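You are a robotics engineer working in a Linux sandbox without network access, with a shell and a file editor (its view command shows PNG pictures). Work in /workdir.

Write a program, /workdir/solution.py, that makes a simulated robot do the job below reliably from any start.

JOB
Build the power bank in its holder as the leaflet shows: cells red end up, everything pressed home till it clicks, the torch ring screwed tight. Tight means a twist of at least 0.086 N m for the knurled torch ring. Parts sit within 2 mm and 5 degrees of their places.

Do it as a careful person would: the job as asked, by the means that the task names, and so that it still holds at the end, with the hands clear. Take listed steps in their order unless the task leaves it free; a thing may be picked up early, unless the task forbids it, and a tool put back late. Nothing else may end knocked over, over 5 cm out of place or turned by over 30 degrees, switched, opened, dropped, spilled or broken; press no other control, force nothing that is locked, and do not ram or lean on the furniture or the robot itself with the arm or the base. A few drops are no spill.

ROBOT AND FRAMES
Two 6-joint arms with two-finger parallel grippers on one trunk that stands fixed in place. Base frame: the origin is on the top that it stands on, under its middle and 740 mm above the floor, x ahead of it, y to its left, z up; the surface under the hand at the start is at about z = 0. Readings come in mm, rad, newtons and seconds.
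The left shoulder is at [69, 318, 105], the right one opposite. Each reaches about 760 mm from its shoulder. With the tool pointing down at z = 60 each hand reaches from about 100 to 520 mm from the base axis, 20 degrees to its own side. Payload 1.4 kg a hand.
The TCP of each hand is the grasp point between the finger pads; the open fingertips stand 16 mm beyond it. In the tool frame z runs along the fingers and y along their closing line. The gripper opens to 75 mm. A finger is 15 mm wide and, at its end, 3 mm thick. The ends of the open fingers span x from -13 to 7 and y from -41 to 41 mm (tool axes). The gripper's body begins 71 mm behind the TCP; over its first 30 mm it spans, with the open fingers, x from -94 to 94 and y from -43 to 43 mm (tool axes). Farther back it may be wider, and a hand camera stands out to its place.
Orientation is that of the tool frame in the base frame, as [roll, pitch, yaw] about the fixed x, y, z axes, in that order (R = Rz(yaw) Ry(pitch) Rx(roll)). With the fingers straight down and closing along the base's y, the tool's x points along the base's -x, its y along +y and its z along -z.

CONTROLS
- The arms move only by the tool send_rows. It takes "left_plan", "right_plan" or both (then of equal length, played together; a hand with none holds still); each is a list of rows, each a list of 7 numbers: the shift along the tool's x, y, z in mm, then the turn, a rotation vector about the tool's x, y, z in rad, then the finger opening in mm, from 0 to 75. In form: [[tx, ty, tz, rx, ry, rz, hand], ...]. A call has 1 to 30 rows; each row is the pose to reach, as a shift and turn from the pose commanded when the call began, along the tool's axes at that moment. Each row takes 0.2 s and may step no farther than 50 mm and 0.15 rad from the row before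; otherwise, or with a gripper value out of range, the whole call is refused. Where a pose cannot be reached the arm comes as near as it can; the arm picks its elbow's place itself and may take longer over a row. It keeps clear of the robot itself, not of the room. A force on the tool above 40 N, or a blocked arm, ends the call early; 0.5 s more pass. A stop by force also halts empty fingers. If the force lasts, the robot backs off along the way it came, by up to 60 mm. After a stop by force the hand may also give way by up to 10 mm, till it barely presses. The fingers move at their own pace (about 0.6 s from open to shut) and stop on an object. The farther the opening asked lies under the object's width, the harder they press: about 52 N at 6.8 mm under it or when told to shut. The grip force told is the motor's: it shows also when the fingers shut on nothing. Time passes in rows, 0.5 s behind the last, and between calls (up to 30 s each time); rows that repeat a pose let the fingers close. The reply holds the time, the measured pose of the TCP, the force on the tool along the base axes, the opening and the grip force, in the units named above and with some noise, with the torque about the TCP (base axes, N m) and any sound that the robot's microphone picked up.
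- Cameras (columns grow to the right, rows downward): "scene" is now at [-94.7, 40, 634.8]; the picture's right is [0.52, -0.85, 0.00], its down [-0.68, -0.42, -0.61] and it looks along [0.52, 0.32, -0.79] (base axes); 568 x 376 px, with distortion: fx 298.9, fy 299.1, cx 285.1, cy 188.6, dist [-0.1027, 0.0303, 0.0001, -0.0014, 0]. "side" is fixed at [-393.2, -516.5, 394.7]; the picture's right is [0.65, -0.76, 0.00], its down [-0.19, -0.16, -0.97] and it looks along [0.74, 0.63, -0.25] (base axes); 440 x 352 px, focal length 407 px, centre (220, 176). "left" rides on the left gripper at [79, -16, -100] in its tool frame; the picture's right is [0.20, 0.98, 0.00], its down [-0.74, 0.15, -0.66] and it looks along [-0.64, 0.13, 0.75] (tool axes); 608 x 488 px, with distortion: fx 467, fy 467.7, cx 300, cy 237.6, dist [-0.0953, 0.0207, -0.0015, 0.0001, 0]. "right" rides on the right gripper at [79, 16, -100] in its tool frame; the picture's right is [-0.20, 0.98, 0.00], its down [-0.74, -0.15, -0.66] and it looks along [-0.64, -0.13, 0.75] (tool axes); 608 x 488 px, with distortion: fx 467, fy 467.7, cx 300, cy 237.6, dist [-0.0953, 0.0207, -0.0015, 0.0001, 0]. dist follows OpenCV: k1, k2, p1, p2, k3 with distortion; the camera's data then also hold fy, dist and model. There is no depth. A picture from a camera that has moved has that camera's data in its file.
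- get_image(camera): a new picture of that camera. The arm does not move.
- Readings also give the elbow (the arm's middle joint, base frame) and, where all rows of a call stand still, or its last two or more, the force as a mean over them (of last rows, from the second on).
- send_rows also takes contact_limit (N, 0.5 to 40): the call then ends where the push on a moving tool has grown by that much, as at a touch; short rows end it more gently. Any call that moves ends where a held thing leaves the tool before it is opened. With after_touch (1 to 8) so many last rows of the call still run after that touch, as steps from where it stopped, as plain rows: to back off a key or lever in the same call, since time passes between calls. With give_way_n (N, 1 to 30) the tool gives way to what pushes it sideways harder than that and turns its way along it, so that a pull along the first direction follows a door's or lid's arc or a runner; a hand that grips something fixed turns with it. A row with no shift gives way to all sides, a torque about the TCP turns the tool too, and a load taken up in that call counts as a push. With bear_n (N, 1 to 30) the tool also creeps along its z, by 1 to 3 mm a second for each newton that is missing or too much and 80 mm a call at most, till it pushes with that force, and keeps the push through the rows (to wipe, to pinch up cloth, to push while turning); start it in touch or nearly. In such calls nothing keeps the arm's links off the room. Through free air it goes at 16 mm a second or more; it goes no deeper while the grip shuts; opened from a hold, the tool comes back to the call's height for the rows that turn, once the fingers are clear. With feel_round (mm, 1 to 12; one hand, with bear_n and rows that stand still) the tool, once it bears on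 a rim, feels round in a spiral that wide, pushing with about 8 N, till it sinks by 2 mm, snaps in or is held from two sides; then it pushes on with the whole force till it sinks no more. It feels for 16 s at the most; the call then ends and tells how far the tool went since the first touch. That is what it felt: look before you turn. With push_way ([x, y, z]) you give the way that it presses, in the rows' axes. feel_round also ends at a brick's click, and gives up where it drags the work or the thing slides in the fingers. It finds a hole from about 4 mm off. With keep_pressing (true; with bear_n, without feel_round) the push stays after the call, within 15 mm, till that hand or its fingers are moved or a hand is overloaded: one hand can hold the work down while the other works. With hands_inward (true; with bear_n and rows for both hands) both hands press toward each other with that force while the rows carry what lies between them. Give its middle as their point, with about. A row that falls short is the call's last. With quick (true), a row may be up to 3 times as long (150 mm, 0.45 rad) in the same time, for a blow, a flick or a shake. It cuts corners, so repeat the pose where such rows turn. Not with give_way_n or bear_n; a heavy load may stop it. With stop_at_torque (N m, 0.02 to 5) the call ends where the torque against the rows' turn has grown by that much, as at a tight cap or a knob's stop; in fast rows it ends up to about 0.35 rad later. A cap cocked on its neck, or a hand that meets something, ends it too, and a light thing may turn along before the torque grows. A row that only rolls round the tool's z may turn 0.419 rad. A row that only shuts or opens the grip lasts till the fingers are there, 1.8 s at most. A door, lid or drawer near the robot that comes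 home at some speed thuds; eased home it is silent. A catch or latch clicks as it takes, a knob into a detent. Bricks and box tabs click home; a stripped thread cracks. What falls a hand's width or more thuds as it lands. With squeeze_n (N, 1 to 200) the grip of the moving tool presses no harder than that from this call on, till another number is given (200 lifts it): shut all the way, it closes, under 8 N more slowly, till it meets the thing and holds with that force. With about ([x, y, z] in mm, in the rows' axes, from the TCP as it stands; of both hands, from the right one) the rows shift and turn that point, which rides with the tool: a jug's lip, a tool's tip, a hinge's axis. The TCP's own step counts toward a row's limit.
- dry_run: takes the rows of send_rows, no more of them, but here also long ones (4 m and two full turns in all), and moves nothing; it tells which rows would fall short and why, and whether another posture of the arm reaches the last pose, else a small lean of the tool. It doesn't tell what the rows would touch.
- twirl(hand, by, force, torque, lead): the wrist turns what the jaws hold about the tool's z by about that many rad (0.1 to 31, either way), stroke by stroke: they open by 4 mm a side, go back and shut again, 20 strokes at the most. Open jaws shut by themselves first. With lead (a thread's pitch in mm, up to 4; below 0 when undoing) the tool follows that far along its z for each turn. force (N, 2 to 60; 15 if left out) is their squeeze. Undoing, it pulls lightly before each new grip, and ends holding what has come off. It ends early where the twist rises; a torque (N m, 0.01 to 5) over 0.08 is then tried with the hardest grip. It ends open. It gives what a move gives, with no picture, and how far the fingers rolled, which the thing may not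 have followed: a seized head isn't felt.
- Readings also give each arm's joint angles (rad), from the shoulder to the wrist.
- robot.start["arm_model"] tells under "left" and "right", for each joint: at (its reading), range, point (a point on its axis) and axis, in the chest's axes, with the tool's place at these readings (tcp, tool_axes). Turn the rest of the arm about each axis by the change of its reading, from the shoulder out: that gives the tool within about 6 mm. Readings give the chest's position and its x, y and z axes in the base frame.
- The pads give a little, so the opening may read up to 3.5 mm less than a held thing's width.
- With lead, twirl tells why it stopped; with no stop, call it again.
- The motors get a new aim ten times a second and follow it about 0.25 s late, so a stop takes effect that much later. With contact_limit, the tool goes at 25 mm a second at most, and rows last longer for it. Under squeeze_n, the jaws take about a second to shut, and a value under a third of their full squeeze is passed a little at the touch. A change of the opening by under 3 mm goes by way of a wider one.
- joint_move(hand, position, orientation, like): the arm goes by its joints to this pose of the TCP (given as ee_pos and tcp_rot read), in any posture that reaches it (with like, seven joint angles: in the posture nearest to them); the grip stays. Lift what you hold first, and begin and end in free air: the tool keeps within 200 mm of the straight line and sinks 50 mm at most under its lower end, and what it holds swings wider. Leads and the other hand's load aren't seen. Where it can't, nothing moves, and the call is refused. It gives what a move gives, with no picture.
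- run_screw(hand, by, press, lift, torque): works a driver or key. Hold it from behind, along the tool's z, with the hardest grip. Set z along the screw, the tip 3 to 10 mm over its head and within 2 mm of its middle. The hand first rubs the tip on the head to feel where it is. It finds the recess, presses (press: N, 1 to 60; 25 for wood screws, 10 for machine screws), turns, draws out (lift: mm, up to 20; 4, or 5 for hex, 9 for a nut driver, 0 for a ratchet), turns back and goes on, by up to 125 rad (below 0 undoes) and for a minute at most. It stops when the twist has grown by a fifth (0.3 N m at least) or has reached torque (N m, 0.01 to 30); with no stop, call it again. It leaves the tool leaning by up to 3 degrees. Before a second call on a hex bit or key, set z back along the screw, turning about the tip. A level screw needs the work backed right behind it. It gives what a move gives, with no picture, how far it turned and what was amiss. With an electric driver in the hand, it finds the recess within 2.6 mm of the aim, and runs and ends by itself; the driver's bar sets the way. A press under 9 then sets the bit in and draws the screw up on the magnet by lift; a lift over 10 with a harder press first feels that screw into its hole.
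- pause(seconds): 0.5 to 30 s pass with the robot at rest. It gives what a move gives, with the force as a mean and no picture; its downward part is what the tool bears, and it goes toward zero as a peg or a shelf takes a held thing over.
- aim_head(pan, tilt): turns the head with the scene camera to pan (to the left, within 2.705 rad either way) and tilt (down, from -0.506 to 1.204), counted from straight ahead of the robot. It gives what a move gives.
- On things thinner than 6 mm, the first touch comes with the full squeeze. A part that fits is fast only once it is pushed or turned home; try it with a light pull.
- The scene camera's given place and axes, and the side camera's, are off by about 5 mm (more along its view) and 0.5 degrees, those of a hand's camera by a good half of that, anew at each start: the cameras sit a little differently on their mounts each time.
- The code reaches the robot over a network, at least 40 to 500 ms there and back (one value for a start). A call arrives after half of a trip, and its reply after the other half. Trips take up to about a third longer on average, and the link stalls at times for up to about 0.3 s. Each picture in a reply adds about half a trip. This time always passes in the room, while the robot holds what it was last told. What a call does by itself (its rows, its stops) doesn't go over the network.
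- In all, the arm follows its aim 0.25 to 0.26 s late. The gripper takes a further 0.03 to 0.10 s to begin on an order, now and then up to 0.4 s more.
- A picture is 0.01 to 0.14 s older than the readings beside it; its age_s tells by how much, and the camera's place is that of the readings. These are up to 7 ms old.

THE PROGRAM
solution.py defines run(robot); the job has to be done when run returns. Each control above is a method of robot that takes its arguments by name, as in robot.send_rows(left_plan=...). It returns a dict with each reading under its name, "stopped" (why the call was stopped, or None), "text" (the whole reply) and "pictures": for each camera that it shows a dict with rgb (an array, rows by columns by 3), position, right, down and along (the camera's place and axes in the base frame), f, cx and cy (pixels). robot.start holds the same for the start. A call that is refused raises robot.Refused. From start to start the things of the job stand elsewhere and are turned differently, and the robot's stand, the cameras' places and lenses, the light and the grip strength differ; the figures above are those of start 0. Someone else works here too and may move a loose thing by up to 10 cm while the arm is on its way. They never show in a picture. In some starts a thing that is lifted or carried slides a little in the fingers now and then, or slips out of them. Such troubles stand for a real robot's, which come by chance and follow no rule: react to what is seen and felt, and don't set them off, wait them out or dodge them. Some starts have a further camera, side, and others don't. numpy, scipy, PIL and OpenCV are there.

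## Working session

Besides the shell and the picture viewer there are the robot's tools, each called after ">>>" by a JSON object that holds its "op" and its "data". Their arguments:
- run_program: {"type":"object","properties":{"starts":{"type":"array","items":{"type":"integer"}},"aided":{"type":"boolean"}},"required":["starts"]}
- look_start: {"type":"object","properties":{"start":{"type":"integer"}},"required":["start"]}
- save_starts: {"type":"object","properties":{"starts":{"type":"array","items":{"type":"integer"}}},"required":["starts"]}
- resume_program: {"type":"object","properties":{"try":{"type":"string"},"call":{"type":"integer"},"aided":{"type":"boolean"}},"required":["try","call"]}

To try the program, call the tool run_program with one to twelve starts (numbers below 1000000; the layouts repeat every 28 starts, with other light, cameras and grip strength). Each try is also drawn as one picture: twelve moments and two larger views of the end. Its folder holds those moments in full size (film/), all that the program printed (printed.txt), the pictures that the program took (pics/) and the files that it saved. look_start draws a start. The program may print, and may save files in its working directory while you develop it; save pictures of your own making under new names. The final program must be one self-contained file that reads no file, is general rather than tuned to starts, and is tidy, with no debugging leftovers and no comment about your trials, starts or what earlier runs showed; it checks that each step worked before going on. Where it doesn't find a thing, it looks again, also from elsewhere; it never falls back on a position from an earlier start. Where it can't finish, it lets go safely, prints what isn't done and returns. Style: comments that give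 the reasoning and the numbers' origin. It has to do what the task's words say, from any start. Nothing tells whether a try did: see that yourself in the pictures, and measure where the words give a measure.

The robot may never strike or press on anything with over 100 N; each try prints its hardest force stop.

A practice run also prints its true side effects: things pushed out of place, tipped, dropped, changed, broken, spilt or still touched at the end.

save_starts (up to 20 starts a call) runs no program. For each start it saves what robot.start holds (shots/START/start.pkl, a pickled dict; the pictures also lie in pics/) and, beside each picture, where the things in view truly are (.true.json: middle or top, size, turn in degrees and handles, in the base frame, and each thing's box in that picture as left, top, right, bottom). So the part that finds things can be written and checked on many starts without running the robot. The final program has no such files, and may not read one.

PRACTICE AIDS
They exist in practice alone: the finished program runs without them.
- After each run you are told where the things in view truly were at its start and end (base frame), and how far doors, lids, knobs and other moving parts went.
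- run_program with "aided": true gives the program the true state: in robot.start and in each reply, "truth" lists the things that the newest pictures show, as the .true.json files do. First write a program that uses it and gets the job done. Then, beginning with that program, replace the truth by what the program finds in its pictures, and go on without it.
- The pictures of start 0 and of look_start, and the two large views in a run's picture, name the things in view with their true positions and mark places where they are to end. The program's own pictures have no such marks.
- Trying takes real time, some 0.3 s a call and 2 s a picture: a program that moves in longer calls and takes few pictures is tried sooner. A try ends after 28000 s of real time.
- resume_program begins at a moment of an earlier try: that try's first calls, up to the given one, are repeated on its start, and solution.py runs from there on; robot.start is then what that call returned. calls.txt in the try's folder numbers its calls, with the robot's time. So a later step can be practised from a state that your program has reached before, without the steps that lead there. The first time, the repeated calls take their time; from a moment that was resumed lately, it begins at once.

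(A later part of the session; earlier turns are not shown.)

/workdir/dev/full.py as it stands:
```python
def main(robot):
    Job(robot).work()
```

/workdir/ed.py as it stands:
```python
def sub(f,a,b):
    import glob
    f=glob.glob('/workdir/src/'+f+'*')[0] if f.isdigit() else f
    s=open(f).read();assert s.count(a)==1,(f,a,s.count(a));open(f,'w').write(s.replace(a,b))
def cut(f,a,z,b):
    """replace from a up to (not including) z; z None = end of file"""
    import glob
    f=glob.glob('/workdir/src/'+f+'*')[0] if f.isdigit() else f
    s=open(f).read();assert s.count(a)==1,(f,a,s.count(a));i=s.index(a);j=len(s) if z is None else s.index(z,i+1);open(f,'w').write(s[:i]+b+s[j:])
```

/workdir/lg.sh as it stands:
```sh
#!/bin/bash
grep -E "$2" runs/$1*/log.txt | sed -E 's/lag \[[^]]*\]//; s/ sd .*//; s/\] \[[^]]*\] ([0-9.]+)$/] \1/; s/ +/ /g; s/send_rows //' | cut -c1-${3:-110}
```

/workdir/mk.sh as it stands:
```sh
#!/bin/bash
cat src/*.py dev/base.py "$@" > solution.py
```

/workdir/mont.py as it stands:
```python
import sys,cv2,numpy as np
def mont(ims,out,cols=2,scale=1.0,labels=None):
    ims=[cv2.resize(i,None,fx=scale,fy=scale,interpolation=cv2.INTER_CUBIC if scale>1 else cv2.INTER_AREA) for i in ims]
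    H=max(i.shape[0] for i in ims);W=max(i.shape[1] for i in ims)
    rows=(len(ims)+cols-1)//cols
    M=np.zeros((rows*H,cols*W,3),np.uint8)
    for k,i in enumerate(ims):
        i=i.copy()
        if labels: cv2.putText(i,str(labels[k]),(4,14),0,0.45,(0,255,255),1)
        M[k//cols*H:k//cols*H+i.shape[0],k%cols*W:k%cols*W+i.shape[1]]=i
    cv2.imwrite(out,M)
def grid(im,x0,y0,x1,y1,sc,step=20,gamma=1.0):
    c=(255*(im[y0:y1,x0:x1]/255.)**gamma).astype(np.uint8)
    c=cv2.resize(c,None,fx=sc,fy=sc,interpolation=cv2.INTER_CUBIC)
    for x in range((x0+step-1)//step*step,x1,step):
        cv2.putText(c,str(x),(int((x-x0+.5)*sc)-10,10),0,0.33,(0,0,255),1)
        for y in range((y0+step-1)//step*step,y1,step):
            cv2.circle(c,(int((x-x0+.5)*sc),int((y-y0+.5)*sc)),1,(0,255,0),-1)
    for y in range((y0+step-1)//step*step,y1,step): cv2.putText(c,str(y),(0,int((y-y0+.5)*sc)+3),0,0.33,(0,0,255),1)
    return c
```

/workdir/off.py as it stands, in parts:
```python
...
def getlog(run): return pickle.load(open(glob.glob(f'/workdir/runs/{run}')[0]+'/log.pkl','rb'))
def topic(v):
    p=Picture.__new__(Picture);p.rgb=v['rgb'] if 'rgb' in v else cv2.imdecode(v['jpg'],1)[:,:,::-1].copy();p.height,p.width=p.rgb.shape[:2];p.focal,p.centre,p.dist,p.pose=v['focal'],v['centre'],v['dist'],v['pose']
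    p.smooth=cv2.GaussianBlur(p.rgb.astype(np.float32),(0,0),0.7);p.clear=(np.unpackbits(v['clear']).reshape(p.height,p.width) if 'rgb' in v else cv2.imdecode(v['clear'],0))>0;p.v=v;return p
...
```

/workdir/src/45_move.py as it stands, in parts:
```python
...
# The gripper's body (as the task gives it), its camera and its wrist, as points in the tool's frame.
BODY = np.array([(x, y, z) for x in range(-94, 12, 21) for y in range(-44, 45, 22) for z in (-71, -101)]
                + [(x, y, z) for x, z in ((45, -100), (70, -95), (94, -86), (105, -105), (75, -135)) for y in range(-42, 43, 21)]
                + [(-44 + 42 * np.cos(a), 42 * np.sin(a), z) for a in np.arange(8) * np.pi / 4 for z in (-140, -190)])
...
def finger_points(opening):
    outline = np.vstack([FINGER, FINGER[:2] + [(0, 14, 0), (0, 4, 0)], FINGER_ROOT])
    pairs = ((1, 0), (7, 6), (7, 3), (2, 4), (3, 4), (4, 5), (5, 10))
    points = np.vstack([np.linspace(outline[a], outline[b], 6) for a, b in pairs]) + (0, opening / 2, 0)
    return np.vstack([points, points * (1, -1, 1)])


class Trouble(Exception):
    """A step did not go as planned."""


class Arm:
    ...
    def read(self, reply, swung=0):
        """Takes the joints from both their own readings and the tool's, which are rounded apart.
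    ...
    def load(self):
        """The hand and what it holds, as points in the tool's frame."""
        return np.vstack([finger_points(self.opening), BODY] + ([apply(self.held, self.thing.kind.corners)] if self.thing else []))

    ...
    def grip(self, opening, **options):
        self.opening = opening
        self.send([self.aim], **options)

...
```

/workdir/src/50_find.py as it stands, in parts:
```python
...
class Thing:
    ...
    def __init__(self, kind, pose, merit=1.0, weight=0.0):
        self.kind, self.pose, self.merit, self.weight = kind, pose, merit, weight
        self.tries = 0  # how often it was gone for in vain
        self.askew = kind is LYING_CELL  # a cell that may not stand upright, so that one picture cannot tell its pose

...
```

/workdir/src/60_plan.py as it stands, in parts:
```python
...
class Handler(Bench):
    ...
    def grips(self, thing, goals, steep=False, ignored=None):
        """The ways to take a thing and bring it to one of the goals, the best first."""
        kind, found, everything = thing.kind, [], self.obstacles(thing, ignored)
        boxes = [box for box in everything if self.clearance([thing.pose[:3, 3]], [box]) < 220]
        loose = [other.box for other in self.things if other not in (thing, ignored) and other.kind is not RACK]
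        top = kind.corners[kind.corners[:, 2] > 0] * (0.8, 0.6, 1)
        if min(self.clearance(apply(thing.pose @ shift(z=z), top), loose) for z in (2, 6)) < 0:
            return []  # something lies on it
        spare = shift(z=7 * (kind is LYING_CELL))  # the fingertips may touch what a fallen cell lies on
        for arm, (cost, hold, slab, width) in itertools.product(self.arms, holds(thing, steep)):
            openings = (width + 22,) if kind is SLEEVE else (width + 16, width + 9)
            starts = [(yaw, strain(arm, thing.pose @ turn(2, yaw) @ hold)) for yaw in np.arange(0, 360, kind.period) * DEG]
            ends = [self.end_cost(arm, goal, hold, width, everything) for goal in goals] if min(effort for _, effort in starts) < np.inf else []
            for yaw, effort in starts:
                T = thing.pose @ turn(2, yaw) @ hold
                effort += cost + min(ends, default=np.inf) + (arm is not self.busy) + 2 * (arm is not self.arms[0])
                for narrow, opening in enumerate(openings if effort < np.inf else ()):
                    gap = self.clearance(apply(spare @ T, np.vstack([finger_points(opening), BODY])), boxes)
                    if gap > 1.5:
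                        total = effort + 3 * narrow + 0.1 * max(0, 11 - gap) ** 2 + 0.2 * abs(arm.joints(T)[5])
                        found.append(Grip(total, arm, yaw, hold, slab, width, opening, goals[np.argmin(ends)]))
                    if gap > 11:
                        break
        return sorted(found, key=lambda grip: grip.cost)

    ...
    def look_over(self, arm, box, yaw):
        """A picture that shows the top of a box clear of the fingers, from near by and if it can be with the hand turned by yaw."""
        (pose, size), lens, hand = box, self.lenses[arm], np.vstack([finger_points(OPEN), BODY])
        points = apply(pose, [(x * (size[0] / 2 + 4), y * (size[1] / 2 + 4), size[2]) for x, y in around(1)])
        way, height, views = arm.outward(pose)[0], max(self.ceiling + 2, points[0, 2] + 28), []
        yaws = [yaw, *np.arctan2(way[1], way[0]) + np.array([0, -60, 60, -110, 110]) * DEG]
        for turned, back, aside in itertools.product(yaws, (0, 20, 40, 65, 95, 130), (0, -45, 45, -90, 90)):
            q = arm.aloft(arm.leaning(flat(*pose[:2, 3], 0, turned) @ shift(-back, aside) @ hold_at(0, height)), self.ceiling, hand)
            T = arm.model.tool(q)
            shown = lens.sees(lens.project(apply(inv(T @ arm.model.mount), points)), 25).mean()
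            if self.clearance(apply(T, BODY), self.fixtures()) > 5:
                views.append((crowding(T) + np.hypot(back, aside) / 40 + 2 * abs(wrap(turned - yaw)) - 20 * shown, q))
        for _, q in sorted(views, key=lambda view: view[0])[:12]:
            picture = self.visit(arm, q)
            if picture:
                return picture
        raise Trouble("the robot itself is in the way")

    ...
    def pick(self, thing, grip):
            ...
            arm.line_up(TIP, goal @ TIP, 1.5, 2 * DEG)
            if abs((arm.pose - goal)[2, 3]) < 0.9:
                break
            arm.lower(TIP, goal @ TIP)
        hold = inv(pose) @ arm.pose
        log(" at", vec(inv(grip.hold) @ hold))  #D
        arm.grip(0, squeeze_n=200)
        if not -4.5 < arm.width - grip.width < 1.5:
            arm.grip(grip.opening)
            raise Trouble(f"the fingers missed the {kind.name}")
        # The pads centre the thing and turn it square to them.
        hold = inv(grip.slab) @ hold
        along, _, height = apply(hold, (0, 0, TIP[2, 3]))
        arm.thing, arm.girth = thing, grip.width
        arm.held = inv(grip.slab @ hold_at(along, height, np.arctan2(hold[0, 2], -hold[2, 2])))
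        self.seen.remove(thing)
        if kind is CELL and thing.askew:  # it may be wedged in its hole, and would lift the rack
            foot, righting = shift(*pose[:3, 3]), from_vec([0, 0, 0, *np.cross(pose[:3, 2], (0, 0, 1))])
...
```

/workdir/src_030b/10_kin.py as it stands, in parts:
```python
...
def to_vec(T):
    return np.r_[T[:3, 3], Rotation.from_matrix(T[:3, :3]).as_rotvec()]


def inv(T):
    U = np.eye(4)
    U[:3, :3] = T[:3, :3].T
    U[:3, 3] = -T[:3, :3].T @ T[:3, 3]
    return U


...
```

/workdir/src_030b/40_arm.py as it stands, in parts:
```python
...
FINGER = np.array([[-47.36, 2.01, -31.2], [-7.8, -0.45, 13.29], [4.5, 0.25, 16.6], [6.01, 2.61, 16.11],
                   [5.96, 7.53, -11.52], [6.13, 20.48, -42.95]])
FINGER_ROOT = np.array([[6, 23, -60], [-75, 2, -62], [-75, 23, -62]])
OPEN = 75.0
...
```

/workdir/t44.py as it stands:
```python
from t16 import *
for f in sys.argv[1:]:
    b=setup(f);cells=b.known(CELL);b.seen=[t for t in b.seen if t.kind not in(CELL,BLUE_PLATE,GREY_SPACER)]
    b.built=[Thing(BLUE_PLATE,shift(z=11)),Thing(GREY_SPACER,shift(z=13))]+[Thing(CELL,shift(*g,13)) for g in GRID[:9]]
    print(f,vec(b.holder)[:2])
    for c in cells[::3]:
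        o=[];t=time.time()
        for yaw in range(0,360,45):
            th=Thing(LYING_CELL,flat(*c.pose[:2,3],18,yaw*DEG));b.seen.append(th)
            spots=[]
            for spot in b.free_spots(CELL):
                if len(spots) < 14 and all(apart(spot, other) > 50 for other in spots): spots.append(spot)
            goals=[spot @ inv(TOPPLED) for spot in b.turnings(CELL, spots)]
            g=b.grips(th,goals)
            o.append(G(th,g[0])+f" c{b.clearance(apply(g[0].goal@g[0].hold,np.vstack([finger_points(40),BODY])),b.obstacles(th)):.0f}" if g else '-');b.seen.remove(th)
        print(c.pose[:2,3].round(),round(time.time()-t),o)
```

>>> {"op": "run_program", "data": {"starts": [3,9,12], "aided": true}}

```text
start 3: the program ran to its end; ended at 860 s after 450 calls; force stops 0; side effects: none; picture: runs/031_start3/film.png
truly, at the start (base frame, mm): blue contact plate middle [361.0, 530.0, 13.0], turned -88.0 degrees; red contact plate middle [435.0, 530.0, 13.0], turned -92.0 degrees; torch reflector middle [509.0, 237.0, 5.0], turned -67.0 degrees; grey cell spacer middle [201.0, 658.0, 5.0], turned 93.0 degrees; lithium cell middle [245.0, 256.0, 37.0], turned -106.0 degrees; lithium cell middle [234.0, 217.0, 37.0], turned -59.0 degrees; lithium cell middle [223.0, 179.0, 37.0], turned -12.0 degrees; lithium cell middle [212.0, 141.0, 37.0], turned 35.0 degrees; lithium cell middle [189.0, 0.0, 33.0], turned -125.0 degrees; lithium cell middle [227.0, 347.0, 33.0], turned 68.0 degrees; lithium cell middle [367.0, 142.0, 33.0], turned 90.0 degrees; lithium cell middle [314.0, 92.0, 37.0], turned 94.0 degrees; lithium cell middle [311.0, 52.0, 37.0], turned 141.0 degrees; lithium cell middle [308.0, 12.0, 37.0], turned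 -172.0 degrees; orange cell spacer middle [430.0, 196.0, 8.0], turned -75.0 degrees; power bank board middle [169.0, 434.0, 7.0], turned -98.0 degrees
truly, at the end (base frame, mm): blue contact plate middle [361.0, 530.0, 13.0], turned -88.0 degrees; red contact plate middle [435.0, 530.0, 13.0], turned -92.0 degrees; torch reflector middle [509.0, 237.0, 5.0], turned -67.0 degrees; grey cell spacer middle [201.0, 658.0, 5.0], turned 93.0 degrees; lithium cell middle [273.0, 514.0, 9.0], turned -98.0 degrees; lithium cell middle [-22.0, 233.0, 9.0], turned 176.0 degrees; lithium cell middle [223.0, 179.0, 37.0], turned -12.0 degrees; lithium cell middle [212.0, 141.0, 37.0], turned 35.0 degrees; lithium cell middle [189.0, 0.0, 33.0], turned -125.0 degrees; lithium cell middle [156.0, 494.0, 9.0], turned 80.0 degrees; lithium cell middle [367.0, 142.0, 33.0], turned 90.0 degrees; lithium cell middle [314.0, 92.0, 37.0], turned 94.0 degrees; lithium cell middle [311.0, 52.0, 37.0], turned 141.0 degrees; lithium cell middle [308.0, 12.0, 37.0], turned -172.0 degrees; orange cell spacer middle [430.0, 196.0, 8.0], turned -75.0 degrees; power bank board middle [169.0, 433.0, 7.0], turned -98.0 degrees

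start 9: the program ran to its end; ended at 770 s after 379 calls; force stops 0; side effects: none; picture: runs/031_start9/film.png
truly, at the start (base frame, mm): blue contact plate middle [325.0, 554.0, 13.0], turned -88.0 degrees; red contact plate middle [399.0, 553.0, 13.0], turned -92.0 degrees; torch reflector middle [399.0, 10.0, 5.0], turned -39.0 degrees; grey cell spacer middle [191.0, 391.0, 5.0], turned -27.0 degrees; lithium cell middle [226.0, 300.0, 33.0], turned 151.0 degrees; lithium cell middle [175.0, 197.0, 37.0], turned -50.0 degrees; lithium cell middle [170.0, 158.0, 37.0], turned -3.0 degrees; lithium cell middle [165.0, 118.0, 37.0], turned 44.0 degrees; lithium cell middle [262.0, 14.0, 33.0], turned -16.0 degrees; lithium cell middle [322.0, 197.0, 37.0], turned 5.0 degrees; lithium cell middle [456.0, 167.0, 33.0], turned -4.0 degrees; lithium cell middle [324.0, 117.0, 37.0], turned 99.0 degrees; lithium cell middle [325.0, 77.0, 37.0], turned 146.0 degrees; lithium cell middle [326.0, 37.0, 37.0], turned -167.0 degrees; orange cell spacer middle [405.0, 120.0, 8.0], turned 90.0 degrees; power bank board middle [506.0, 405.0, 7.0], turned -108.0 degrees
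truly, at the end (base frame, mm): blue contact plate middle [325.0, 554.0, 13.0], turned -88.0 degrees; red contact plate middle [399.0, 553.0, 13.0], turned -92.0 degrees; torch reflector middle [399.0, 10.0, 5.0], turned -39.0 degrees; grey cell spacer middle [191.0, 385.0, 5.0], turned -22.0 degrees; lithium cell middle [235.0, 433.0, 33.0], turned 71.0 degrees; lithium cell middle [175.0, 197.0, 37.0], turned -50.0 degrees; lithium cell middle [170.0, 158.0, 37.0], turned -3.0 degrees; lithium cell middle [165.0, 118.0, 37.0], turned 44.0 degrees; lithium cell middle [262.0, 14.0, 33.0], turned -16.0 degrees; lithium cell middle [180.0, 426.0, 33.0], turned -97.0 degrees; lithium cell middle [456.0, 167.0, 33.0], turned -4.0 degrees; lithium cell middle [324.0, 117.0, 37.0], turned 99.0 degrees; lithium cell middle [325.0, 77.0, 37.0], turned 146.0 degrees; lithium cell middle [326.0, 37.0, 37.0], turned -167.0 degrees; orange cell spacer middle [406.0, 119.0, 8.0], turned 88.0 degrees; power bank board middle [506.0, 405.0, 7.0], turned -108.0 degrees

start 12: the program ran to its end; ended at 585 s after 307 calls; force stops 0; side effects: none; picture: runs/031_start12/film.png
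truly, at the start (base frame, mm): blue contact plate middle [359.0, 596.0, 13.0], turned -110.0 degrees; red contact plate middle [428.0, 568.0, 13.0], turned -114.0 degrees; torch reflector middle [201.0, 263.0, 5.0], turned -50.0 degrees; grey cell spacer middle [181.0, 390.0, 5.0], turned -95.0 degrees; lithium cell middle [253.0, 208.0, 37.0], turned -107.0 degrees; lithium cell middle [241.0, 170.0, 37.0], turned -60.0 degrees; lithium cell middle [230.0, 131.0, 37.0], turned -13.0 degrees; lithium cell middle [218.0, 93.0, 37.0], turned 34.0 degrees; lithium cell middle [130.0, 96.0, 33.0], turned -177.0 degrees; lithium cell middle [406.0, 296.0, 33.0], turned -79.0 degrees; lithium cell middle [498.0, 128.0, 33.0], turned 60.0 degrees; lithium cell middle [389.0, 107.0, 37.0], turned 97.0 degrees; lithium cell middle [388.0, 67.0, 37.0], turned 144.0 degrees; lithium cell middle [388.0, 27.0, 37.0], turned -169.0 degrees; orange cell spacer middle [275.0, -16.0, 8.0], turned -178.0 degrees; power bank board middle [540.0, 464.0, 7.0], turned 89.0 degrees
truly, at the end (base frame, mm): blue contact plate middle [359.0, 596.0, 13.0], turned -110.0 degrees; red contact plate middle [428.0, 568.0, 13.0], turned -114.0 degrees; torch reflector middle [201.0, 263.0, 5.0], turned -50.0 degrees; grey cell spacer middle [177.0, 387.0, 5.0], turned -95.0 degrees; lithium cell middle [253.0, 208.0, 37.0], turned -107.0 degrees; lithium cell middle [241.0, 170.0, 37.0], turned -60.0 degrees; lithium cell middle [229.0, 132.0, 37.0], turned -13.0 degrees; lithium cell middle [218.0, 93.0, 37.0], turned 34.0 degrees; lithium cell middle [130.0, 96.0, 33.0], turned -177.0 degrees; lithium cell middle [242.0, 387.0, 33.0], turned 123.0 degrees; lithium cell middle [498.0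, 128.0, 33.0], turned 60.0 degrees; lithium cell middle [389.0, 107.0, 37.0], turned 97.0 degrees; lithium cell middle [388.0, 67.0, 37.0], turned 144.0 degrees; lithium cell middle [388.0, 27.0, 37.0], turned -169.0 degrees; orange cell spacer middle [275.0, -16.0, 8.0], turned -178.0 degrees; power bank board middle [540.0, 464.0, 7.0], turned 89.0 degrees
```

```bash
cd /workdir; for s in 3 9 12; do echo "--- $s"; sed -n '/=== cycle/,$p' runs/031_start$s/log.txt | grep -vE "^ lined|^  down|^  examine " | tr -s ' ' | cut -c1-170; done
```

```text
--- 3
=== cycle t 150.8 call 93
 inspect True [227.16 343.87 1.17 -0.94 -0.11 0.01] moved [-2.04 -4.75 -1.15] things 19
 grip 1.0 left [ 0. 0. 58.5 0. 0. 0. ] 34.0 q [ 2.78 -12.62 37.58 -19.78 -2.17 -64.63]
 close 1.0 56 [-2.3 -0.29 -0.51 0.03 1.54 0.01]
 at [-0.81 1.12 -0.64 0.15 -0.23 0.11]
 held 0.97 67 [ 0.79 -1.08 -0.26 -0.95 -0.59 -0. ] 16.5
DROP (np.float64(2.243507638310936), np.float64(-1.1030292275549585), 0) [231.38 342.74 23.85 -0.92 0.3 -60.27]
=== cycle t 178.7 call 110
 examined lying cell 1.0 [207.82 320.28 7.86] [ 207.82 320.28 0. -0. -0. -136.36] [([208.0, 323.0, 9.0], 133.0, 90)]
 examined lying cell 1.0 [208.16 320.11 9.03] [ 208.16 320.11 0.03 -0. -0. -136.55] [([208.0, 323.0, 9.0], 133.0, 90)]
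 make way lying cell
 examined lying cell 1.0 [207.69 320.04 9.18] [ 207.69 320.04 0.18 -0. -0. -136.59] [([208.0, 323.0, 9.0], 133.0, 90)]
 grip 6.1 left [ 0. 0. 3.53 -46.59 0. 173.87] 34.0 q [ 22.69 20.69 29.33 -16.49 -11.8 16.17]
 at [ 0.54 0.1 -2.55 -0.16 0.28 -0.01]
 put down [-0.2 -1.13 0.84 -0.38 -0.21 -0.03] [274.9 468.51 0. 0. 0. -60. ] []
 examined lying cell 1.0 [273. 467.27 9.68] [273. 467.27 0.68 0. 0. -59.61] [([273.0, 468.0, 9.0], -150.0, 90)]
 grip 6.1 left [ 15. -0. 5.08 46.59 -0. 173.87] 34.0 q [ 22.2 10.07 29.12 -29.27 28.29 97.64]
 at [-0.34 -1.17 -0.37 0.09 -0.02 0.03]
 put down [ 1.38 0.38 -1.18 0.19 -1.12 0.5 ] [242.69 444.01 32.5 -23.51 -87.75 -23.51] [([236.0, 448.0, 52.0], -178.0, 0)]
 inspect True [244.96 252.83 4.74 -0.55 0.45 0. ] moved [-0.29 -0.25 1.29] things 19
 grip 0.9 left [ 0. 0. 58.5 0. 0. 0. ] 34.0 q [ -3.08 -5.93 31.5 -19.89 -1.89 46.28]
 close 1.0 56 [-0.33 -0.3 0.14 -0.06 0.17 -0.01]
 at [ 0.09 -0.5 0.78 -0.26 0.01 -0.14]
 held 0.9 62 [ 0.7 0.14 -0.9 0.09 -0.68 0. ] 16.4
DROP (np.float64(-3.752787672709686), np.float64(3.3040255270742414), 0) [240.67 255.27 27.98 0.14 0.57 45.29]
=== cycle t 385.3 call 207
 examined lying cell 1.0 [267.42 245.65 21.91] [263.32 246.79 13.98 3.84 28.06 -15.28] [([266.0, 249.0, 23.0], -111.0, 119)]
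 examined lying cell 1.0 [267.32 246.01 22.11] [263.26 247.14 14.16 3.79 27.75 -15.24] [([266.0, 249.0, 23.0], -111.0, 119)]
 make way lying cell
 examined lying cell 1.0 [267.57 245.76 21.31] [263.47 246.9 13.39 3.84 28.1 -15.24] [([266.0, 249.0, 23.0], -111.0, 119)]
 grip 5.1 left [ 0. 0. 4.1 0. -20. 0. ] 34.0 q [-13.62 13.2 23.93 -23.62 -0.96 -3.74]
 at [ 1.01 -0.35 1.05 -0.24 -0.17 0.2 ]
 put down [ 0.66 0.83 0.3 0.41 -0.2 -0.18] [234.9 368.51 0. 0. 0. 90. ] []
 examined lying cell 1.0 [233.96 366.32 9.21] [233.96 366.32 0.21 0. 0. 89.99] [([234.0, 367.0, 9.0], 0.0, 90)]
 grip 9.3 left [15. 0. 3.53 0. 30. 0. ] 34.0 q [ 47.32 19.61 30.08 -21.65 -21.54 36.66]
 at [ 14.88 0.72 -13.9 -3.59 7.32 -2.88]
TROUBLE the fingers missed the lying cell [('persist', 2149), ('cycle', 2230), ('stand_up', 1847), ('take', 1787), ('pick', 1691)]
 examined lying cell 1.0 [233.96 366.3 9.09] [233.96 366.3 0.09 0. 0. 89.92] [([234.0, 367.0, 9.0], 0.0, 90)]
 grip 9.7 left [15. 0. 3.53 0. 30. 0. ] 34.0 q [ 47.29 19.65 30.06 -21.65 -21.53 36.62]
 at [ 13.52 1.45 -12.26 -4.09 7.71 -3.53]
TROUBLE the fingers missed the lying cell [('persist', 2149), ('cycle', 2230), ('stand_up', 1847), ('take', 1787), ('pick', 1691)]
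 examined lying cell 1.0 [234.32 366.59 8.74] [234.32 366.59 0. 0. 0. 89.86] [([234.0, 367.0, 9.0], 0.0, 90)]
 grip 8.3 left [15. 0. 3.53 0. 30. 0. ] 34.0 q [ 47.25 19.77 29.92 -21.62 -21.52 36.59]
 at [10.57 0.67 -8.92 -3.94 6.37 -3.19]
TROUBLE the fingers missed the lying cell [('persist', 2149), ('cycle', 2230), ('stand_up', 1847), ('take', 1787), ('pick', 1691)]
 examined lying cell 1.0 [234.9 365.97 9.26] [234.9 365.97 0.26 0. 0. 90.3 ] [([235.0, 367.0, 9.0], 0.0, 90)]
 grip 8.3 left [15. 0. 3.53 0. 30. 0. ] 34.0 q [ 47.25 19.54 30.14 -21.77 -21.69 37.03]
 at [ 9.22 2.57 -7.07 -3.89 5.69 -2.29]
TROUBLE the fingers missed the lying cell [('persist', 2149), ('cycle', 2230), ('stand_up', 1847), ('take', 1787), ('pick', 1691)]
 examined lying cell 1.0 [227.52 363.86 9.91] [227.52 363.86 0.91 0. 0. 89.78] [([227.0, 365.0, 9.0], 0.0, 90)]
 grip 7.3 left [15. 0. 3.53 0. 30. 0. ] 34.0 q [ 47.85 18.52 31.47 -21.71 -21.25 35.92]
 at [ 8.88 -0.62 -6.5 -2.54 5.89 -2.59]
 put down [ 0.38 4.07 -2.99 0.21 -0.69 -0.04] [243.9 508.51 32.5 -0. -90. -0. ] [([238.0, 512.0, 48.0], -124.0, 1)]
 # 421 send_rows {'heard': 'thud'}
 inspect False [230.25 434.38 1.16 -0.33 -0.05 0. ] moved [0. 0. 0.] things 18
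 inspect True [233.72 213.9 4.44 -0.68 0.46 -0. ] moved [-0.6 1.08 -0.18] things 18
 grip 0.9 left [ 0. 0. 58.5 0. 0. 0. ] 34.0 q [-14.39 -5.21 30.92 -20.17 -2.01 42.59]
 close 1.0 56 [-0.22 -0.26 0.12 -0.03 0.23 -0.01]
 at [-0.49 -0.03 0.74 0.2 0.17 0.01]
 held 0.91 64 [ 0.8 0.66 -0.55 0.61 -0.71 -0. ] 16.8
DROP (np.float64(0.8540352588117539), np.float64(-6.947706368054592), 10) [236.89 209.55 35.22 0.52 1. 29.9 ]
=== cycle t 852.5 call 447
end 450 calls 1079 s, cpu 304
--- 9
=== cycle t 148.0 call 88
 inspect True [227.32 297.86 1.43 -0.89 -0.01 0.03] moved [-1.56 -2.09 1.68] things 19
 grip 0.2 left [ 0. 0. 58.5 0. 0. 0. ] 34.0 q [ 15.55 -18.87 41.59 -22.45 -3.07 61.53]
 close 1.0 56 [-0.23 0.58 -0.54 0.18 -0.1 0.01]
 at [-0.39 0.35 -0.34 0.07 -0.14 -0.17]
 held 0.89 62 [ 1.51 -0.52 0.04 -0.46 -0.77 -0. ] 16.7
DROP (np.float64(0.18599444359374484), np.float64(2.4930716128808363), 0) [230.12 302.23 25.29 -0.7 -0.91 75.08]
=== cycle t 177.8 call 106
 examined lying cell 1.0 [268.66 309.96 18.44] [271.63 310.15 9.95 0.6 -19.31 3.55] [([266.0, 310.0, 19.0], 97.0, 70)]
 examined lying cell 1.0 [268.52 309.73 18.42] [271.48 309.91 9.92 0.59 -19.19 3.51] [([266.0, 310.0, 19.0], 97.0, 70)]
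 grip 13.8 left [-15. 0. 4.98 0. 40. 0. ] 34.0 q [ 4.2 18.93 23.48 -21.52 -2.2 1.41]
 at [ 1.28 -0.51 0.41 0.02 0.25 -0.01]
 put down [ 3.67 -1.43 -1.54 0.21 -0.64 0.5 ] [244.3 425.12 32.5 -23.51 -87.75 -23.51] [([233.0, 431.0, 50.0], 71.0, 0)]
 inspect True [235.52 429.31 1.32 -0.21 0.35 -0. ] moved [-1.76 2.16 1.32] things 19
 grip 0.0 left [ 0. 0. 58.5 0. 0. 0. ] 34.0 q [ 36.53 -0.3 26.25 -25.39 -2.07 -4.52]
 close 1.0 56 [ 0.19 -0.34 -0.44 0.03 0.03 -0. ]
 at [-0.46 -0.61 0.18 0.28 0.01 -0.01]
 held 1.0 70 [ 1.54 0.51 -0.61 0.44 -0.91 -0. ] 16.5
DROP (np.float64(-0.5428503939121622), np.float64(4.970443989205533), 0) [236.27 433.76 24.87 0.42 -0.29 29.86]
=== cycle t 281.2 call 160
 examined cell 1.0 [235.73 434.33 31.35] [235.8 434.1 -1.15 0. 0. 0. ] [([234.0, 433.0, 33.0], 71.0, 0)]
 inspect True [323.69 195.91 4.43 0.03 0.29 -0. ] moved [-1.53 -0.11 0.73] things 19
 grip 0.0 left [ 0. 0. 58.5 0. 0. 0. ] 34.0 q [-21.44 12.66 11. -23.28 -2.37 -6.44]
 close 1.0 56 [-0.89 -0.43 -0.16 0.02 0.1 0.02]
 at [ 0.29 -0.92 0.64 -0.03 0.08 0.3 ]
 held 0.86 59 [ 0.47 1.83 -0.26 1.74 -0.37 -0. ] 16.5
DROP (np.float64(2.564494616231588), np.float64(6.513322298437196), 10) [326.67 204.42 37.78 1.67 -0.29 -30.47]
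=== cycle t 327.0 call 186
 examined lying cell 1.0 [317.89 169.15 25.02] [317.89 169.15 16.02 -0. -0. -99.13] [([317.0, 172.0, 26.0], -9.0, 90)]
 examined lying cell 1.0 [317.46 169.2 26.17] [317.46 169.2 17.17 -0. -0. -99.47] [([317.0, 172.0, 26.0], -9.0, 90)]
 make way lying cell
 examined lying cell 1.0 [317.89 169.24 25.21] [317.89 169.24 16.21 -0. -0. -99.49] [([317.0, 172.0, 26.0], -9.0, 90)]
 grip 0.5 left [ 0. 0. 2.5 0. 0. 180. ] 34.0 q [-17.03 4.73 30.62 -35.48 -2.26 99.65]
 at [1.15 0.15 0.03 0.12 0.02 0.35]
 put down [ 1.07 -0.34 9.39 0.2 -0.42 -0.3 ] [216.5 369.62 0. 0. 0. 120. ] []
 examined lying cell 1.0 [217.39 371.22 17.9 ] [217.39 371.22 8.9 0. 0. 120.18] [([216.0, 370.0, 19.0], -150.0, 90)]
 grip 7.4 left [15. 0. 3.53 0. 30. 0. ] 34.0 q [ 67.69 3.66 46.57 -31.13 -25.63 50.47]
 at [ 2.43 -0.38 -0.51 0.06 1.18 -0.44]
 put down [ 4.38 -0.86 -1.19 -0.21 -0.52 0.24] [385.5 209.62 32.5 -0. -90. -0. ] [([371.0, 211.0, 46.0], 102.0, 1)]
 inspect True [374.22 208.52 0.46 -0.02 0.52 0.03] moved [-3.76 -0.14 0.46] things 19
 grip 0.0 left [ 0. 0. 58.5 0. 0. 0. ] 34.0 q [-14.85 22.71 -1.33 -20.78 -2.44 2. ]
 close 1.0 56 [-0.79 0.18 0.03 -0.12 0.06 0. ]
 at [ 0.78 -0.51 0.62 -0.27 0.09 0.08]
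 held 0.99 68 [ 1.91 0.63 -0.92 0.49 -0.98 0. ] 16.4
DROP (np.float64(2.9908375336638375), np.float64(-0.23428795792275608), 0) [377.46 207.26 25.63 0.3 -0.45 -15.27]
=== cycle t 554.1 call 287
 examined lying cell 1.0 [357.72 169.19 8.4 ] [357.72 169.19 0. -0. -0. -94.49] [([356.0, 171.0, 9.0], 175.0, 90)]
 examined lying cell 1.0 [357.56 169.02 8.61] [357.56 169.02 0. -0. -0. -94.45] [([356.0, 171.0, 9.0], 175.0, 90)]
 make way lying cell
 examined lying cell 1.0 [357.42 168.18 8.01] [357.42 168.18 0. -0. -0. -94.5 ] [([356.0, 171.0, 9.0], 175.0, 90)]
 grip 13.2 left [-28. 0. 2.5 0. 0. 180. ] 27.0 q [-10.04 12.37 25.7 -38.2 -2.25 97.64]
 at [-0.15 -0.16 0.36 0.07 -0.3 0.18]
 put down [-0.13 -0.18 0.24 0. 0.05 -0.08] [396.5 389.62 0. -0. -0. -90. ] []
 examined lying cell 1.0 [397.28 391.43 10.39] [397.28 391.43 1.39 -0. -0. -90.13] [([396.0, 391.0, 9.0], 180.0, 90)]
 grip 5.7 left [ 0. 0. 5.81 58.6 -0. 170.19] 34.0 q [ 3.49 18.23 19.8 -40.51 35.79 87.58]
 at [ 0.07 -0.24 -0.78 -0.21 0.16 -0.04]
 put down [ 1.64 -1.12 -0.82 0.22 -0.47 0.39] [184.3 425.12 32.5 -23.51 -87.75 -23.51] [([175.0, 427.0, 48.0], -97.0, 1)]
 inspect True [180.6 426.45 1.36 -0.71 -0.67 -0. ] moved [ 3.84 -1.43 1.36] things 19
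 grip 0.2 left [ 0. 0. 58.5 0. 0. 0. ] 34.0 q [ 37.79 -14.92 38.58 -23.56 -2.99 -50.78]
 close 1.0 56 [-1.74 -0.99 -0.14 0.37 1.28 -0.01]
 at [ 1.16 0.17 0.68 -0.02 -0.03 -0.12]
 held 1.0 69 [ 0.98 0.66 -1.01 0.55 -0.76 0. ] 17.2
DROP (np.float64(-0.0), np.float64(0.0), 0) [180.13 426.79 25.52 0.54 -0.41 -14.92]
end 379 calls 973 s, cpu 275
--- 12
=== cycle t 163.3 call 92
 inspect True [406.49 294.6 0.79 -0.79 0.4 0.01] moved [-2.4 -1.06 -3.04] things 19
 grip 0.1 left [ 0. 0. 58.5 0. 0. 0. ] 34.0 q [ 5.21 23.97 -3.35 -20.72 -2.62 40.27]
 close 1.0 56 [ 0.65 -0.03 -0.29 0. 0.08 0.01]
 at [-0.38 0.19 -0.69 0.05 -0.07 -0.09]
 held 0.99 69 [ 1.52 0.24 -0.85 0.2 -0.99 0. ] 16.7
DROP (np.float64(0.18599444359374484), np.float64(2.4930716128808363), 0) [405.31 299.27 21.85 0.23 0.56 45.11]
=== cycle t 192.7 call 110
 examined lying cell 1.0 [364.13 305.21 18.5 ] [361.17 305.72 10.01 28.79 -2.43 168.02] [([363.0, 305.0, 19.0], -95.0, 70)]
 examined lying cell 1.0 [364.23 305.47 19.34] [361.26 305.98 10.86 28.95 -2.46 167.95] [([363.0, 305.0, 19.0], -95.0, 70)]
 grip 7.1 left [ 0. 0. 5.81 58.6 -0. 170.19] 34.0 q [ 2.6 1.52 34.05 -54.29 -5.59 -11.26]
 at [ 1.12 -0.32 0.21 0.13 0.03 -0.01]
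 put down [ 9.35 0.69 -0.9 0.22 -0.26 -0.1 ] [240.62 322.1 32.5 -46.72 -80.93 -46.72] [([232.0, 330.0, 50.0], 44.0, 0)]
 inspect True [237.8 326.59 1.47 -0.6 -0.07 -0.01] moved [ 0.53 -2.76 1.47] things 19
 grip 0.2 left [ 0. 0. 58.5 0. 0. 0. ] 34.0 q [ 22.07 -15.04 38.44 -23.78 -2.3 53.42]
 close 1.0 56 [-0.31 0.68 -0.54 0.1 0.38 -0. ]
 at [-0.42 1.29 0.32 -0.36 0.16 -0.18]
 held 0.86 61 [ 1.45 -1.33 0.2 -1.22 -1.15 0. ] 16.6
DROP (np.float64(-0.5428503939121622), np.float64(4.970443989205533), 0) [238.68 334.06 25.05 -0.55 -1.08 75.2 ]
=== cycle t 303.3 call 167
 examined lying cell 1.0 [275.8 334.24 20.9 ] [279.34 334.26 12.62 0.07 -23.12 0.33] [([274.0, 334.0, 21.0], 68.0, 66)]
 examined lying cell 1.0 [275.82 334.87 21.4 ] [279.41 334.89 13.15 0.07 -23.54 0.35] [([274.0, 334.0, 21.0], 68.0, 66)]
 grip 13.9 left [ 0. 0. 4.98 0. 40. 0. ] 34.0 q [ 7.46 17.8 20.24 -22.23 0.02 -6.35]
 at [ 0.04 -0.41 -0.2 0.04 -0.09 -0.27]
 put down [ 2.53 2.37 -0.58 0.37 -0.35 -0.23] [400.62 322.1 32.5 -46.72 -80.93 -46.72] [([393.0, 331.0, 51.0], -16.0, 1)]
 inspect True [396.47 330.92 0.29 -0.15 0.63 -0.01] moved [-2.15 0.47 0.29] things 18
 grip 0.1 left [ 0. 0. 58.5 0. 0. 0. ] 34.0 q [ 5.55 24.98 -4.72 -20.13 -1.95 -5.1 ]
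 close 1.0 56 [-1.49 -0.82 0.24 -0.14 0.46 -0. ]
 at [-0.58 -0.65 -0.69 -0.08 -0.01 0.1 ]
 held 1.0 70 [ 2.28 0.73 -0.93 0.65 -1.32 0. ] 16.8
DROP (np.float64(2.564494616231588), np.float64(6.513322298437196), 10) [400.16 337.84 34.47 0.62 -0.26 -0.01]
=== cycle t 411.5 call 222
 examined lying cell 1.0 [373.2 386.02 9.68] [373.2 386.02 0.68 0. 0. 108.33] [([372.0, 385.0, 9.0], -162.0, 90)]
 examined lying cell 1.0 [372.91 386.55 9.22] [372.91 386.55 0.22 0. 0. 108.35] [([372.0, 385.0, 9.0], -162.0, 90)]
 grip 19.7 left [-15. 0. 6.48 70.33 -0. 165.69] 27.0 q [ 31.54 22. 17.78 -27.68 -46.08 -107.98]
 at [ 1. 0.15 -0.89 0. 0.31 0.15]
 put down [ 2.91 0.82 -1.87 0.91 -1.33 0.56] [243.92 385.39 32.5 -23.51 -87.75 -23.51] [([235.0, 390.0, 50.0], 122.0, 1)]
 inspect True [239.65 385.94 1.99 -0.7 -0.15 0. ] moved [ 1.07 -2.96 1.99] things 18
 grip 0.1 left [ 0. 0. 58.5 0. 0. 0. ] 34.0 q [ 35.91 -8.15 32.89 -25.07 -2.27 39.59]
 close 1.0 56 [-0.33 0.27 -0.83 0. -0.11 0. ]
 at [-0.09 0.22 0.19 0.04 -0.07 -0.18]
 held 0.85 61 [ 1.31 0.1 0.36 0.07 -1.12 -0. ] 17.1
DROP (np.float64(2.9908375336638375), np.float64(-0.23428795792275608), 0) [243.25 388.05 25.91 0.26 -0.89 75.44]
=== cycle t 528.6 call 278
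 examined cell 1.0 [243.66 387.67 32.54] [243.64 387.56 0.04 0. 0. 0. ] [([242.0, 387.0, 33.0], 123.0, 0)]
 inspect True [252.75 207.29 4.45 0.02 0.72 -0. ] moved [-2.71 -1.44 -0.37] things 18
 grip 0.0 left [ 0. 0. 58.5 0. 0. 0. ] 34.0 q [-22.95 -2.21 27.06 -24.72 -2.38 8.39]
 close 1.0 56 [-0.5 0.13 -0.36 -0.18 0.46 -0.01]
 at [ 0.17 0.88 -0.59 -0.3 0.13 0.07]
 held 0.93 63 [ 1.12 -1.79 -0.28 -1.62 -0.81 0. ] 16.7
DROP (np.float64(-0.0), np.float64(0.0), 0) [252.92 206.78 29.33 -1.6 0.64 -15.08]
end 307 calls 602 s, cpu 99
```

```bash
cd /workdir && for s in 12 9; do grep -E "^  down|put down" runs/031_start$s/log.txt | sed -E 's/^  down \[ *\S+ +\S+ +(\S+) *\]/\1/; s/ put down.*/\n/' | tr '\n' ' ' | sed 's/   /\n/g'; echo; done; python - <<'E'
from off import *
L,V=getlog('031_start3')
print([(i,v['n']) for i,v in enumerate(V) if v['tag']=='down'])
P=[topic(v) for v in V if v['tag']=='down']+[topic(v) for v in getlog('031_start12')[1] if v['tag']=='down'][:2]
mont([cv2.resize(p.rgb[::-1,::-1,::-1],None,fx=.7,fy=.7) for p in P],'v/a.png',3,1,[str(p.v['n']) for p in P])
E
```

```text
-1.09 -0.28 2.38 5.85
-0.52 0.8 -1.19 0.59 2.39 5.31
-1.95 -0.15 -1.11 -0.8 2.64 5.29

-0.7 -1.4 -0.94 0.32 3.37 6.39
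8.92
-0.87 0.11 0.07 0.82 3.54
0.42 3.26 6.01
-3.56 -2.25 -2.75 -1.17 1.67 4.63

[(41, 157), (45, 182), (58, 247), (74, 412)]
```

View /workdir/v/a.png

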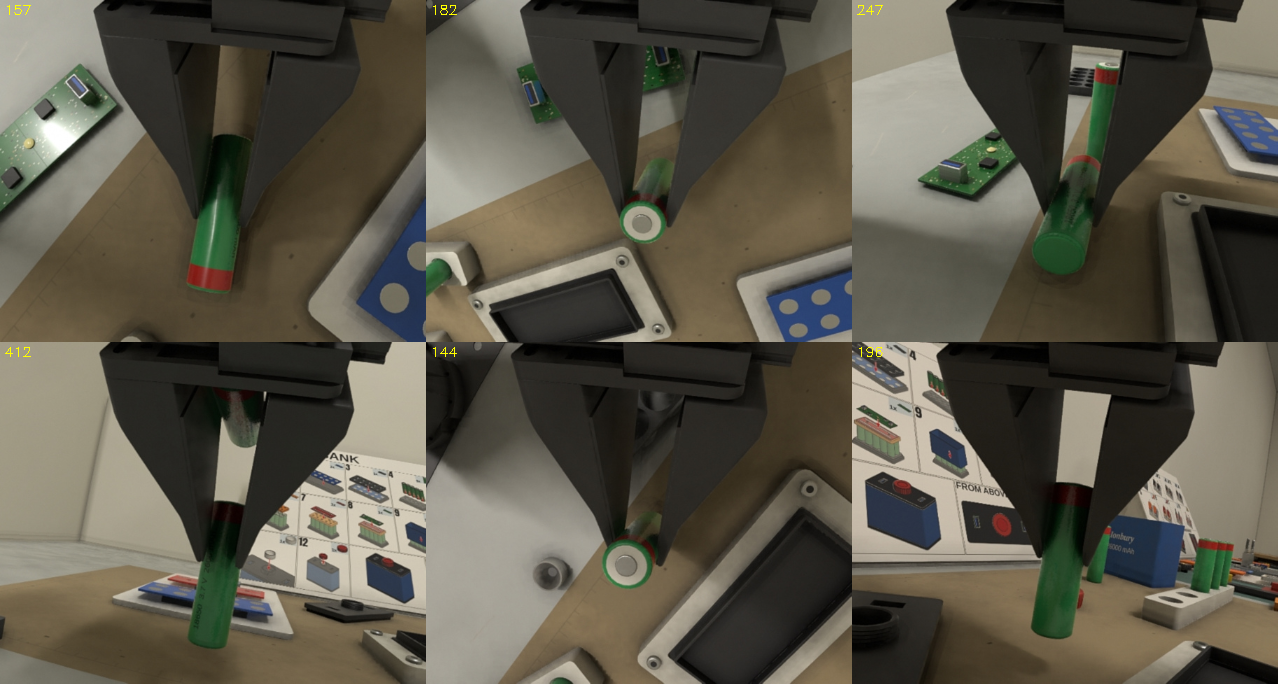

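```bash
cd /workdir && cat > e.py <<'E'
from ed import *
import re,glob
cut('45','BODY = np.array','class Trouble','''BODY = np.array([(x, y, z) for y in range(-44, 45, 11) for x, z in [(x, -71) for x in range(-94, 17, 11)]
                 + [(-94, -86), (-94, -101), (16, -86), (30, -100), (45, -100), (58, -98), (70, -95), (82, -91), (94, -86), (105, -105), (75, -135)]]
                + [(-44 + 42 * np.cos(a), 42 * np.sin(a), z) for a in np.arange(16) * np.pi / 8 for z in (-120, -140, -165, -190)])


@functools.lru_cache(maxsize=None)
def hand_points(opening):
    """The body and the fingers at this opening, so densely that no cell fits between the points."""
    outline = np.vstack([FINGER, FINGER[:2] + [(0, 14, 0), (0, 4, 0)], FINGER_ROOT])
    pairs = ((1, 0), (7, 6), (7, 3), (2, 4), (3, 4), (4, 5), (5, 10), (0, 9), (6, 10))
    points = np.vstack([np.linspace(outline[a], outline[b], 7) for a, b in pairs]) + (0, opening / 2, 0)
    return np.vstack([BODY, points, points * (1, -1, 1)])


''')
for f in glob.glob('src/*.py')+['t44.py']:
    s=open(f).read();s=re.sub(r'np\.vstack\(\[finger_points\(([^()]*)\), ?BODY\]\)',r'hand_points(\1)',s);open(f,'w').write(s)
sub('45','[finger_points(self.opening), BODY]','[hand_points(self.opening)]')
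sub('55','finger_points(OPEN)','hand_points(OPEN)')
sub('50','''        self.askew =''','''        self.missed = []  # the tool's poses at which the fingers did not get it
        self.askew =''')
sub('60','''            arm.grip(grip.opening)
''','''            thing.missed.append(goal)
            arm.grip(grip.opening)
''')
sub('60','''                for narrow, opening in''','''                effort += 6 * sum(abs(to_vec(inv(T) @ U) / (8, 8, 8, 0.2, 0.2, 0.2)).max() < 1 for U in thing.missed)
                for narrow, opening in''')
E
python e.py; grep -n "finger_points" src/*; python t16.py runs/021_start*/things.pkl runs/030_start*/things.pkl 2>&1 | cut -c1-260; ./mk.sh dev/full.py
```

```text
Traceback (most recent call last):
  File "/workdir/t16.py", line 10, in <module>
    b=setup(f);o=[];t=time.time()
  File "/workdir/t16.py", line 4, in setup
    H,th=pickle.load(open(f,'rb'));b=bench(H,Job);b.seen=[Thing(next(k for k in KINDS if k.name==n),T) for n,T in th]
                     ~~~~^^^^^^^^
FileNotFoundError: [Errno 2] No such file or directory: 'runs/021_start*/things.pkl'
```

```bash
cd /workdir && ls runs/*/things.pkl v/*.pkl *.pkl 2>/dev/null | tr '\n' ' '; ls -d */
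```

```text
cal1.pkl dry.pkl fit9.pkl runs/023_start0/things.pkl runs/023_start27/things.pkl runs/023_start3/things.pkl runs/025_start0/things.pkl runs/025_start3/things.pkl runs/025_start4/things.pkl runs/026_start0/things.pkl runs/026_start3/things.pkl runs/026_start8/things.pkl runs/028_start29/things.pkl runs/028_start3/things.pkl runs/028_start33/things.pkl runs/029_start29/things.pkl runs/029_start35/things.pkl runs/029_start38/things.pkl runs/030_start24/things.pkl runs/030_start35/things.pkl runs/030_start38/things.pkl runs/031_start12/things.pkl runs/031_start3/things.pkl runs/031_start9/things.pkl sight.pkl v/cal.pkl v/det_020_start24.pkl v/det_021_start33.pkl v/gold.pkl v/stray.pkl v/things_020_start1.pkl v/things_020_start24.pkl v/things_021_start30.pkl v/things_021_start33.pkl v/things_021_start44.pkl v/things_021_start55.pkl dev/
old/
pics/
runs/
shots/
src/
src_030b/
start0/
v/
```

```bash
cd /workdir && (python t16.py v/things_02*.pkl runs/023_start{0,27}/things.pkl > v/o1.txt 2>&1 &  python t16.py runs/025_start4/things.pkl runs/026_start8/things.pkl runs/03*/things.pkl > v/o2.txt 2>&1; wait); cat v/o1.txt v/o2.txt | sed -E 's/cel:[0-3]l ?//g' | cut -c1-260
```

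```text
/things_020_start1 [317. -62.] 13 blu:6r/p20 gre:2r cel:1r cel:1r cel:1r cel:1r cel:1r cel:2r cel:1r cel:1r cel:3r/p0 cel:4r/p0 ora:1r red:7l/p20 boa:2r sle:7r/p21 cov:6r/p10 ref:2r tor:1r
 rake grey cell spacer [ 140.81  523.82   29.2    54.21 -167.64    1.89] [-56.38 -20.52]
things_020_start24 [323. 436.] 15 blu:1l GRE(161,525;6) spots 20 NONE rake True /p20 cel:4l/p-10 ora:0l red:3l/p20 boa:0l sle:2l COV(617,91;123) spots 20 6l/p38 ref:5l/p0 tor:2l/p-10
things_021_start30 [311. 329.] 16 blu:0l gre:0l cel:4l/p0 ora:13l/p-10 red:0l boa:0l SLE(589,42;177) spots 20 6l/p38 cov:1l ref:1l tor:1l
things_021_start33 [302. 427.] 10 blu:2l gre:0l cel:10l/p-10 ora:0l red:3l/p20 BOA(518,715;110) spots 20 12l/p0 sle:3l/p20 cov:1l ref:1l tor:2l/p-10
things_021_start44 [221. 334.] 15 blu:2l/p0 gre:2l cel:4l/p10 cel:7l/p-10 ora:1l red:2l BOA(453,667;137) spots 20 9l/p0 SLE(543,11;98) spots 20 12l/p0 cov:2l ref:2l tor:2l
things_021_start55 [ 320. -113.] 12 blu:6r/p10 gre:1r cel:1r cel:1r cel:0r cel:0r cel:0r cel:1r cel:0r cel:0r cel:0r cel:0r ora:1r red:9l/p20 boa:1r sle:3r/p20 cov:3r/p0 ref:8r/p0 tor:1r
/023_start0/things [318. 330.] 9 blu:0l gre:13l/p-10 ora:0l red:2l boa:0l sle:2l/p0 cov:2l ref:9l/p-10 tor:1l
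023_start27/things [ 319. -112.] 12 blu:4r/p10 gre:1r cel:1r cel:1r cel:0r cel:0r cel:0r cel:1r cel:1r cel:0r cel:0r cel:0r ora:2r/p0 red:8l/p20 boa:1r sle:3r/p20 cov:3r/p0 ref:9r/p0 tor:1r
/025_start4/things [326. 330.] 15 blu:0l gre:0l ora:0l red:2l boa:0l SLE(597,-16;100) spots 20 12l/p0 cov:3l/p-10 ref:2l tor:1l
/026_start8/things [319. 326.] 13 blu:0l gre:2l /p20 ora:0l red:1l boa:0l SLE(557,12;60) spots 20 10l/p0 cov:1l ref:1l tor:3l/p-10
 rake grey cell spacer [ 131.75  520.46   28.38   56.6  -166.86    1.98] [-56.38 -20.52]
030_start24/things [315. 430.] 16 blu:2l GRE(152,522;4) spots 20 NONE rake True /p20 cel:4l/p-10 ora:0l red:2l/p10 boa:0l sle:2l COV(603,84;123) spots 20 6l/p38 ref:7l/p0 tor:2l
030_start35/things [316. 331.] 11 blu:7l/p0 gre:0l cel:4l/p0 ora:1l red:2l/p10 boa:12l/p-10 sle:3l/p0 cov:1l ref:1l tor:1l
030_start38/things [315. 331.] 16 blu:0l gre:1l ora:0l red:2l boa:0l SLE(586,19;122) spots 20 6l/p38 cov:7l/p10 ref:9l/p0 tor:2l
031_start12/things [316. 330.] 8 blu:9l/p0 gre:7l/p0 /p-10 ora:0l red:2l boa:5l/p-10 sle:4l/p20 cov:1l ref:2l/p0 tor:1l
/031_start3/things [315. 329.] 10 blu:1l gre:0l ora:0l red:2l boa:6l/p-10 sle:4l/p10 cov:1l ref:1l tor:6l/p-10
/031_start9/things [317. 330.] 9 blu:2l gre:1l ora:0l red:0l boa:2l sle:5l/p10 cov:1l ref:1l tor:2l/p-10
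```

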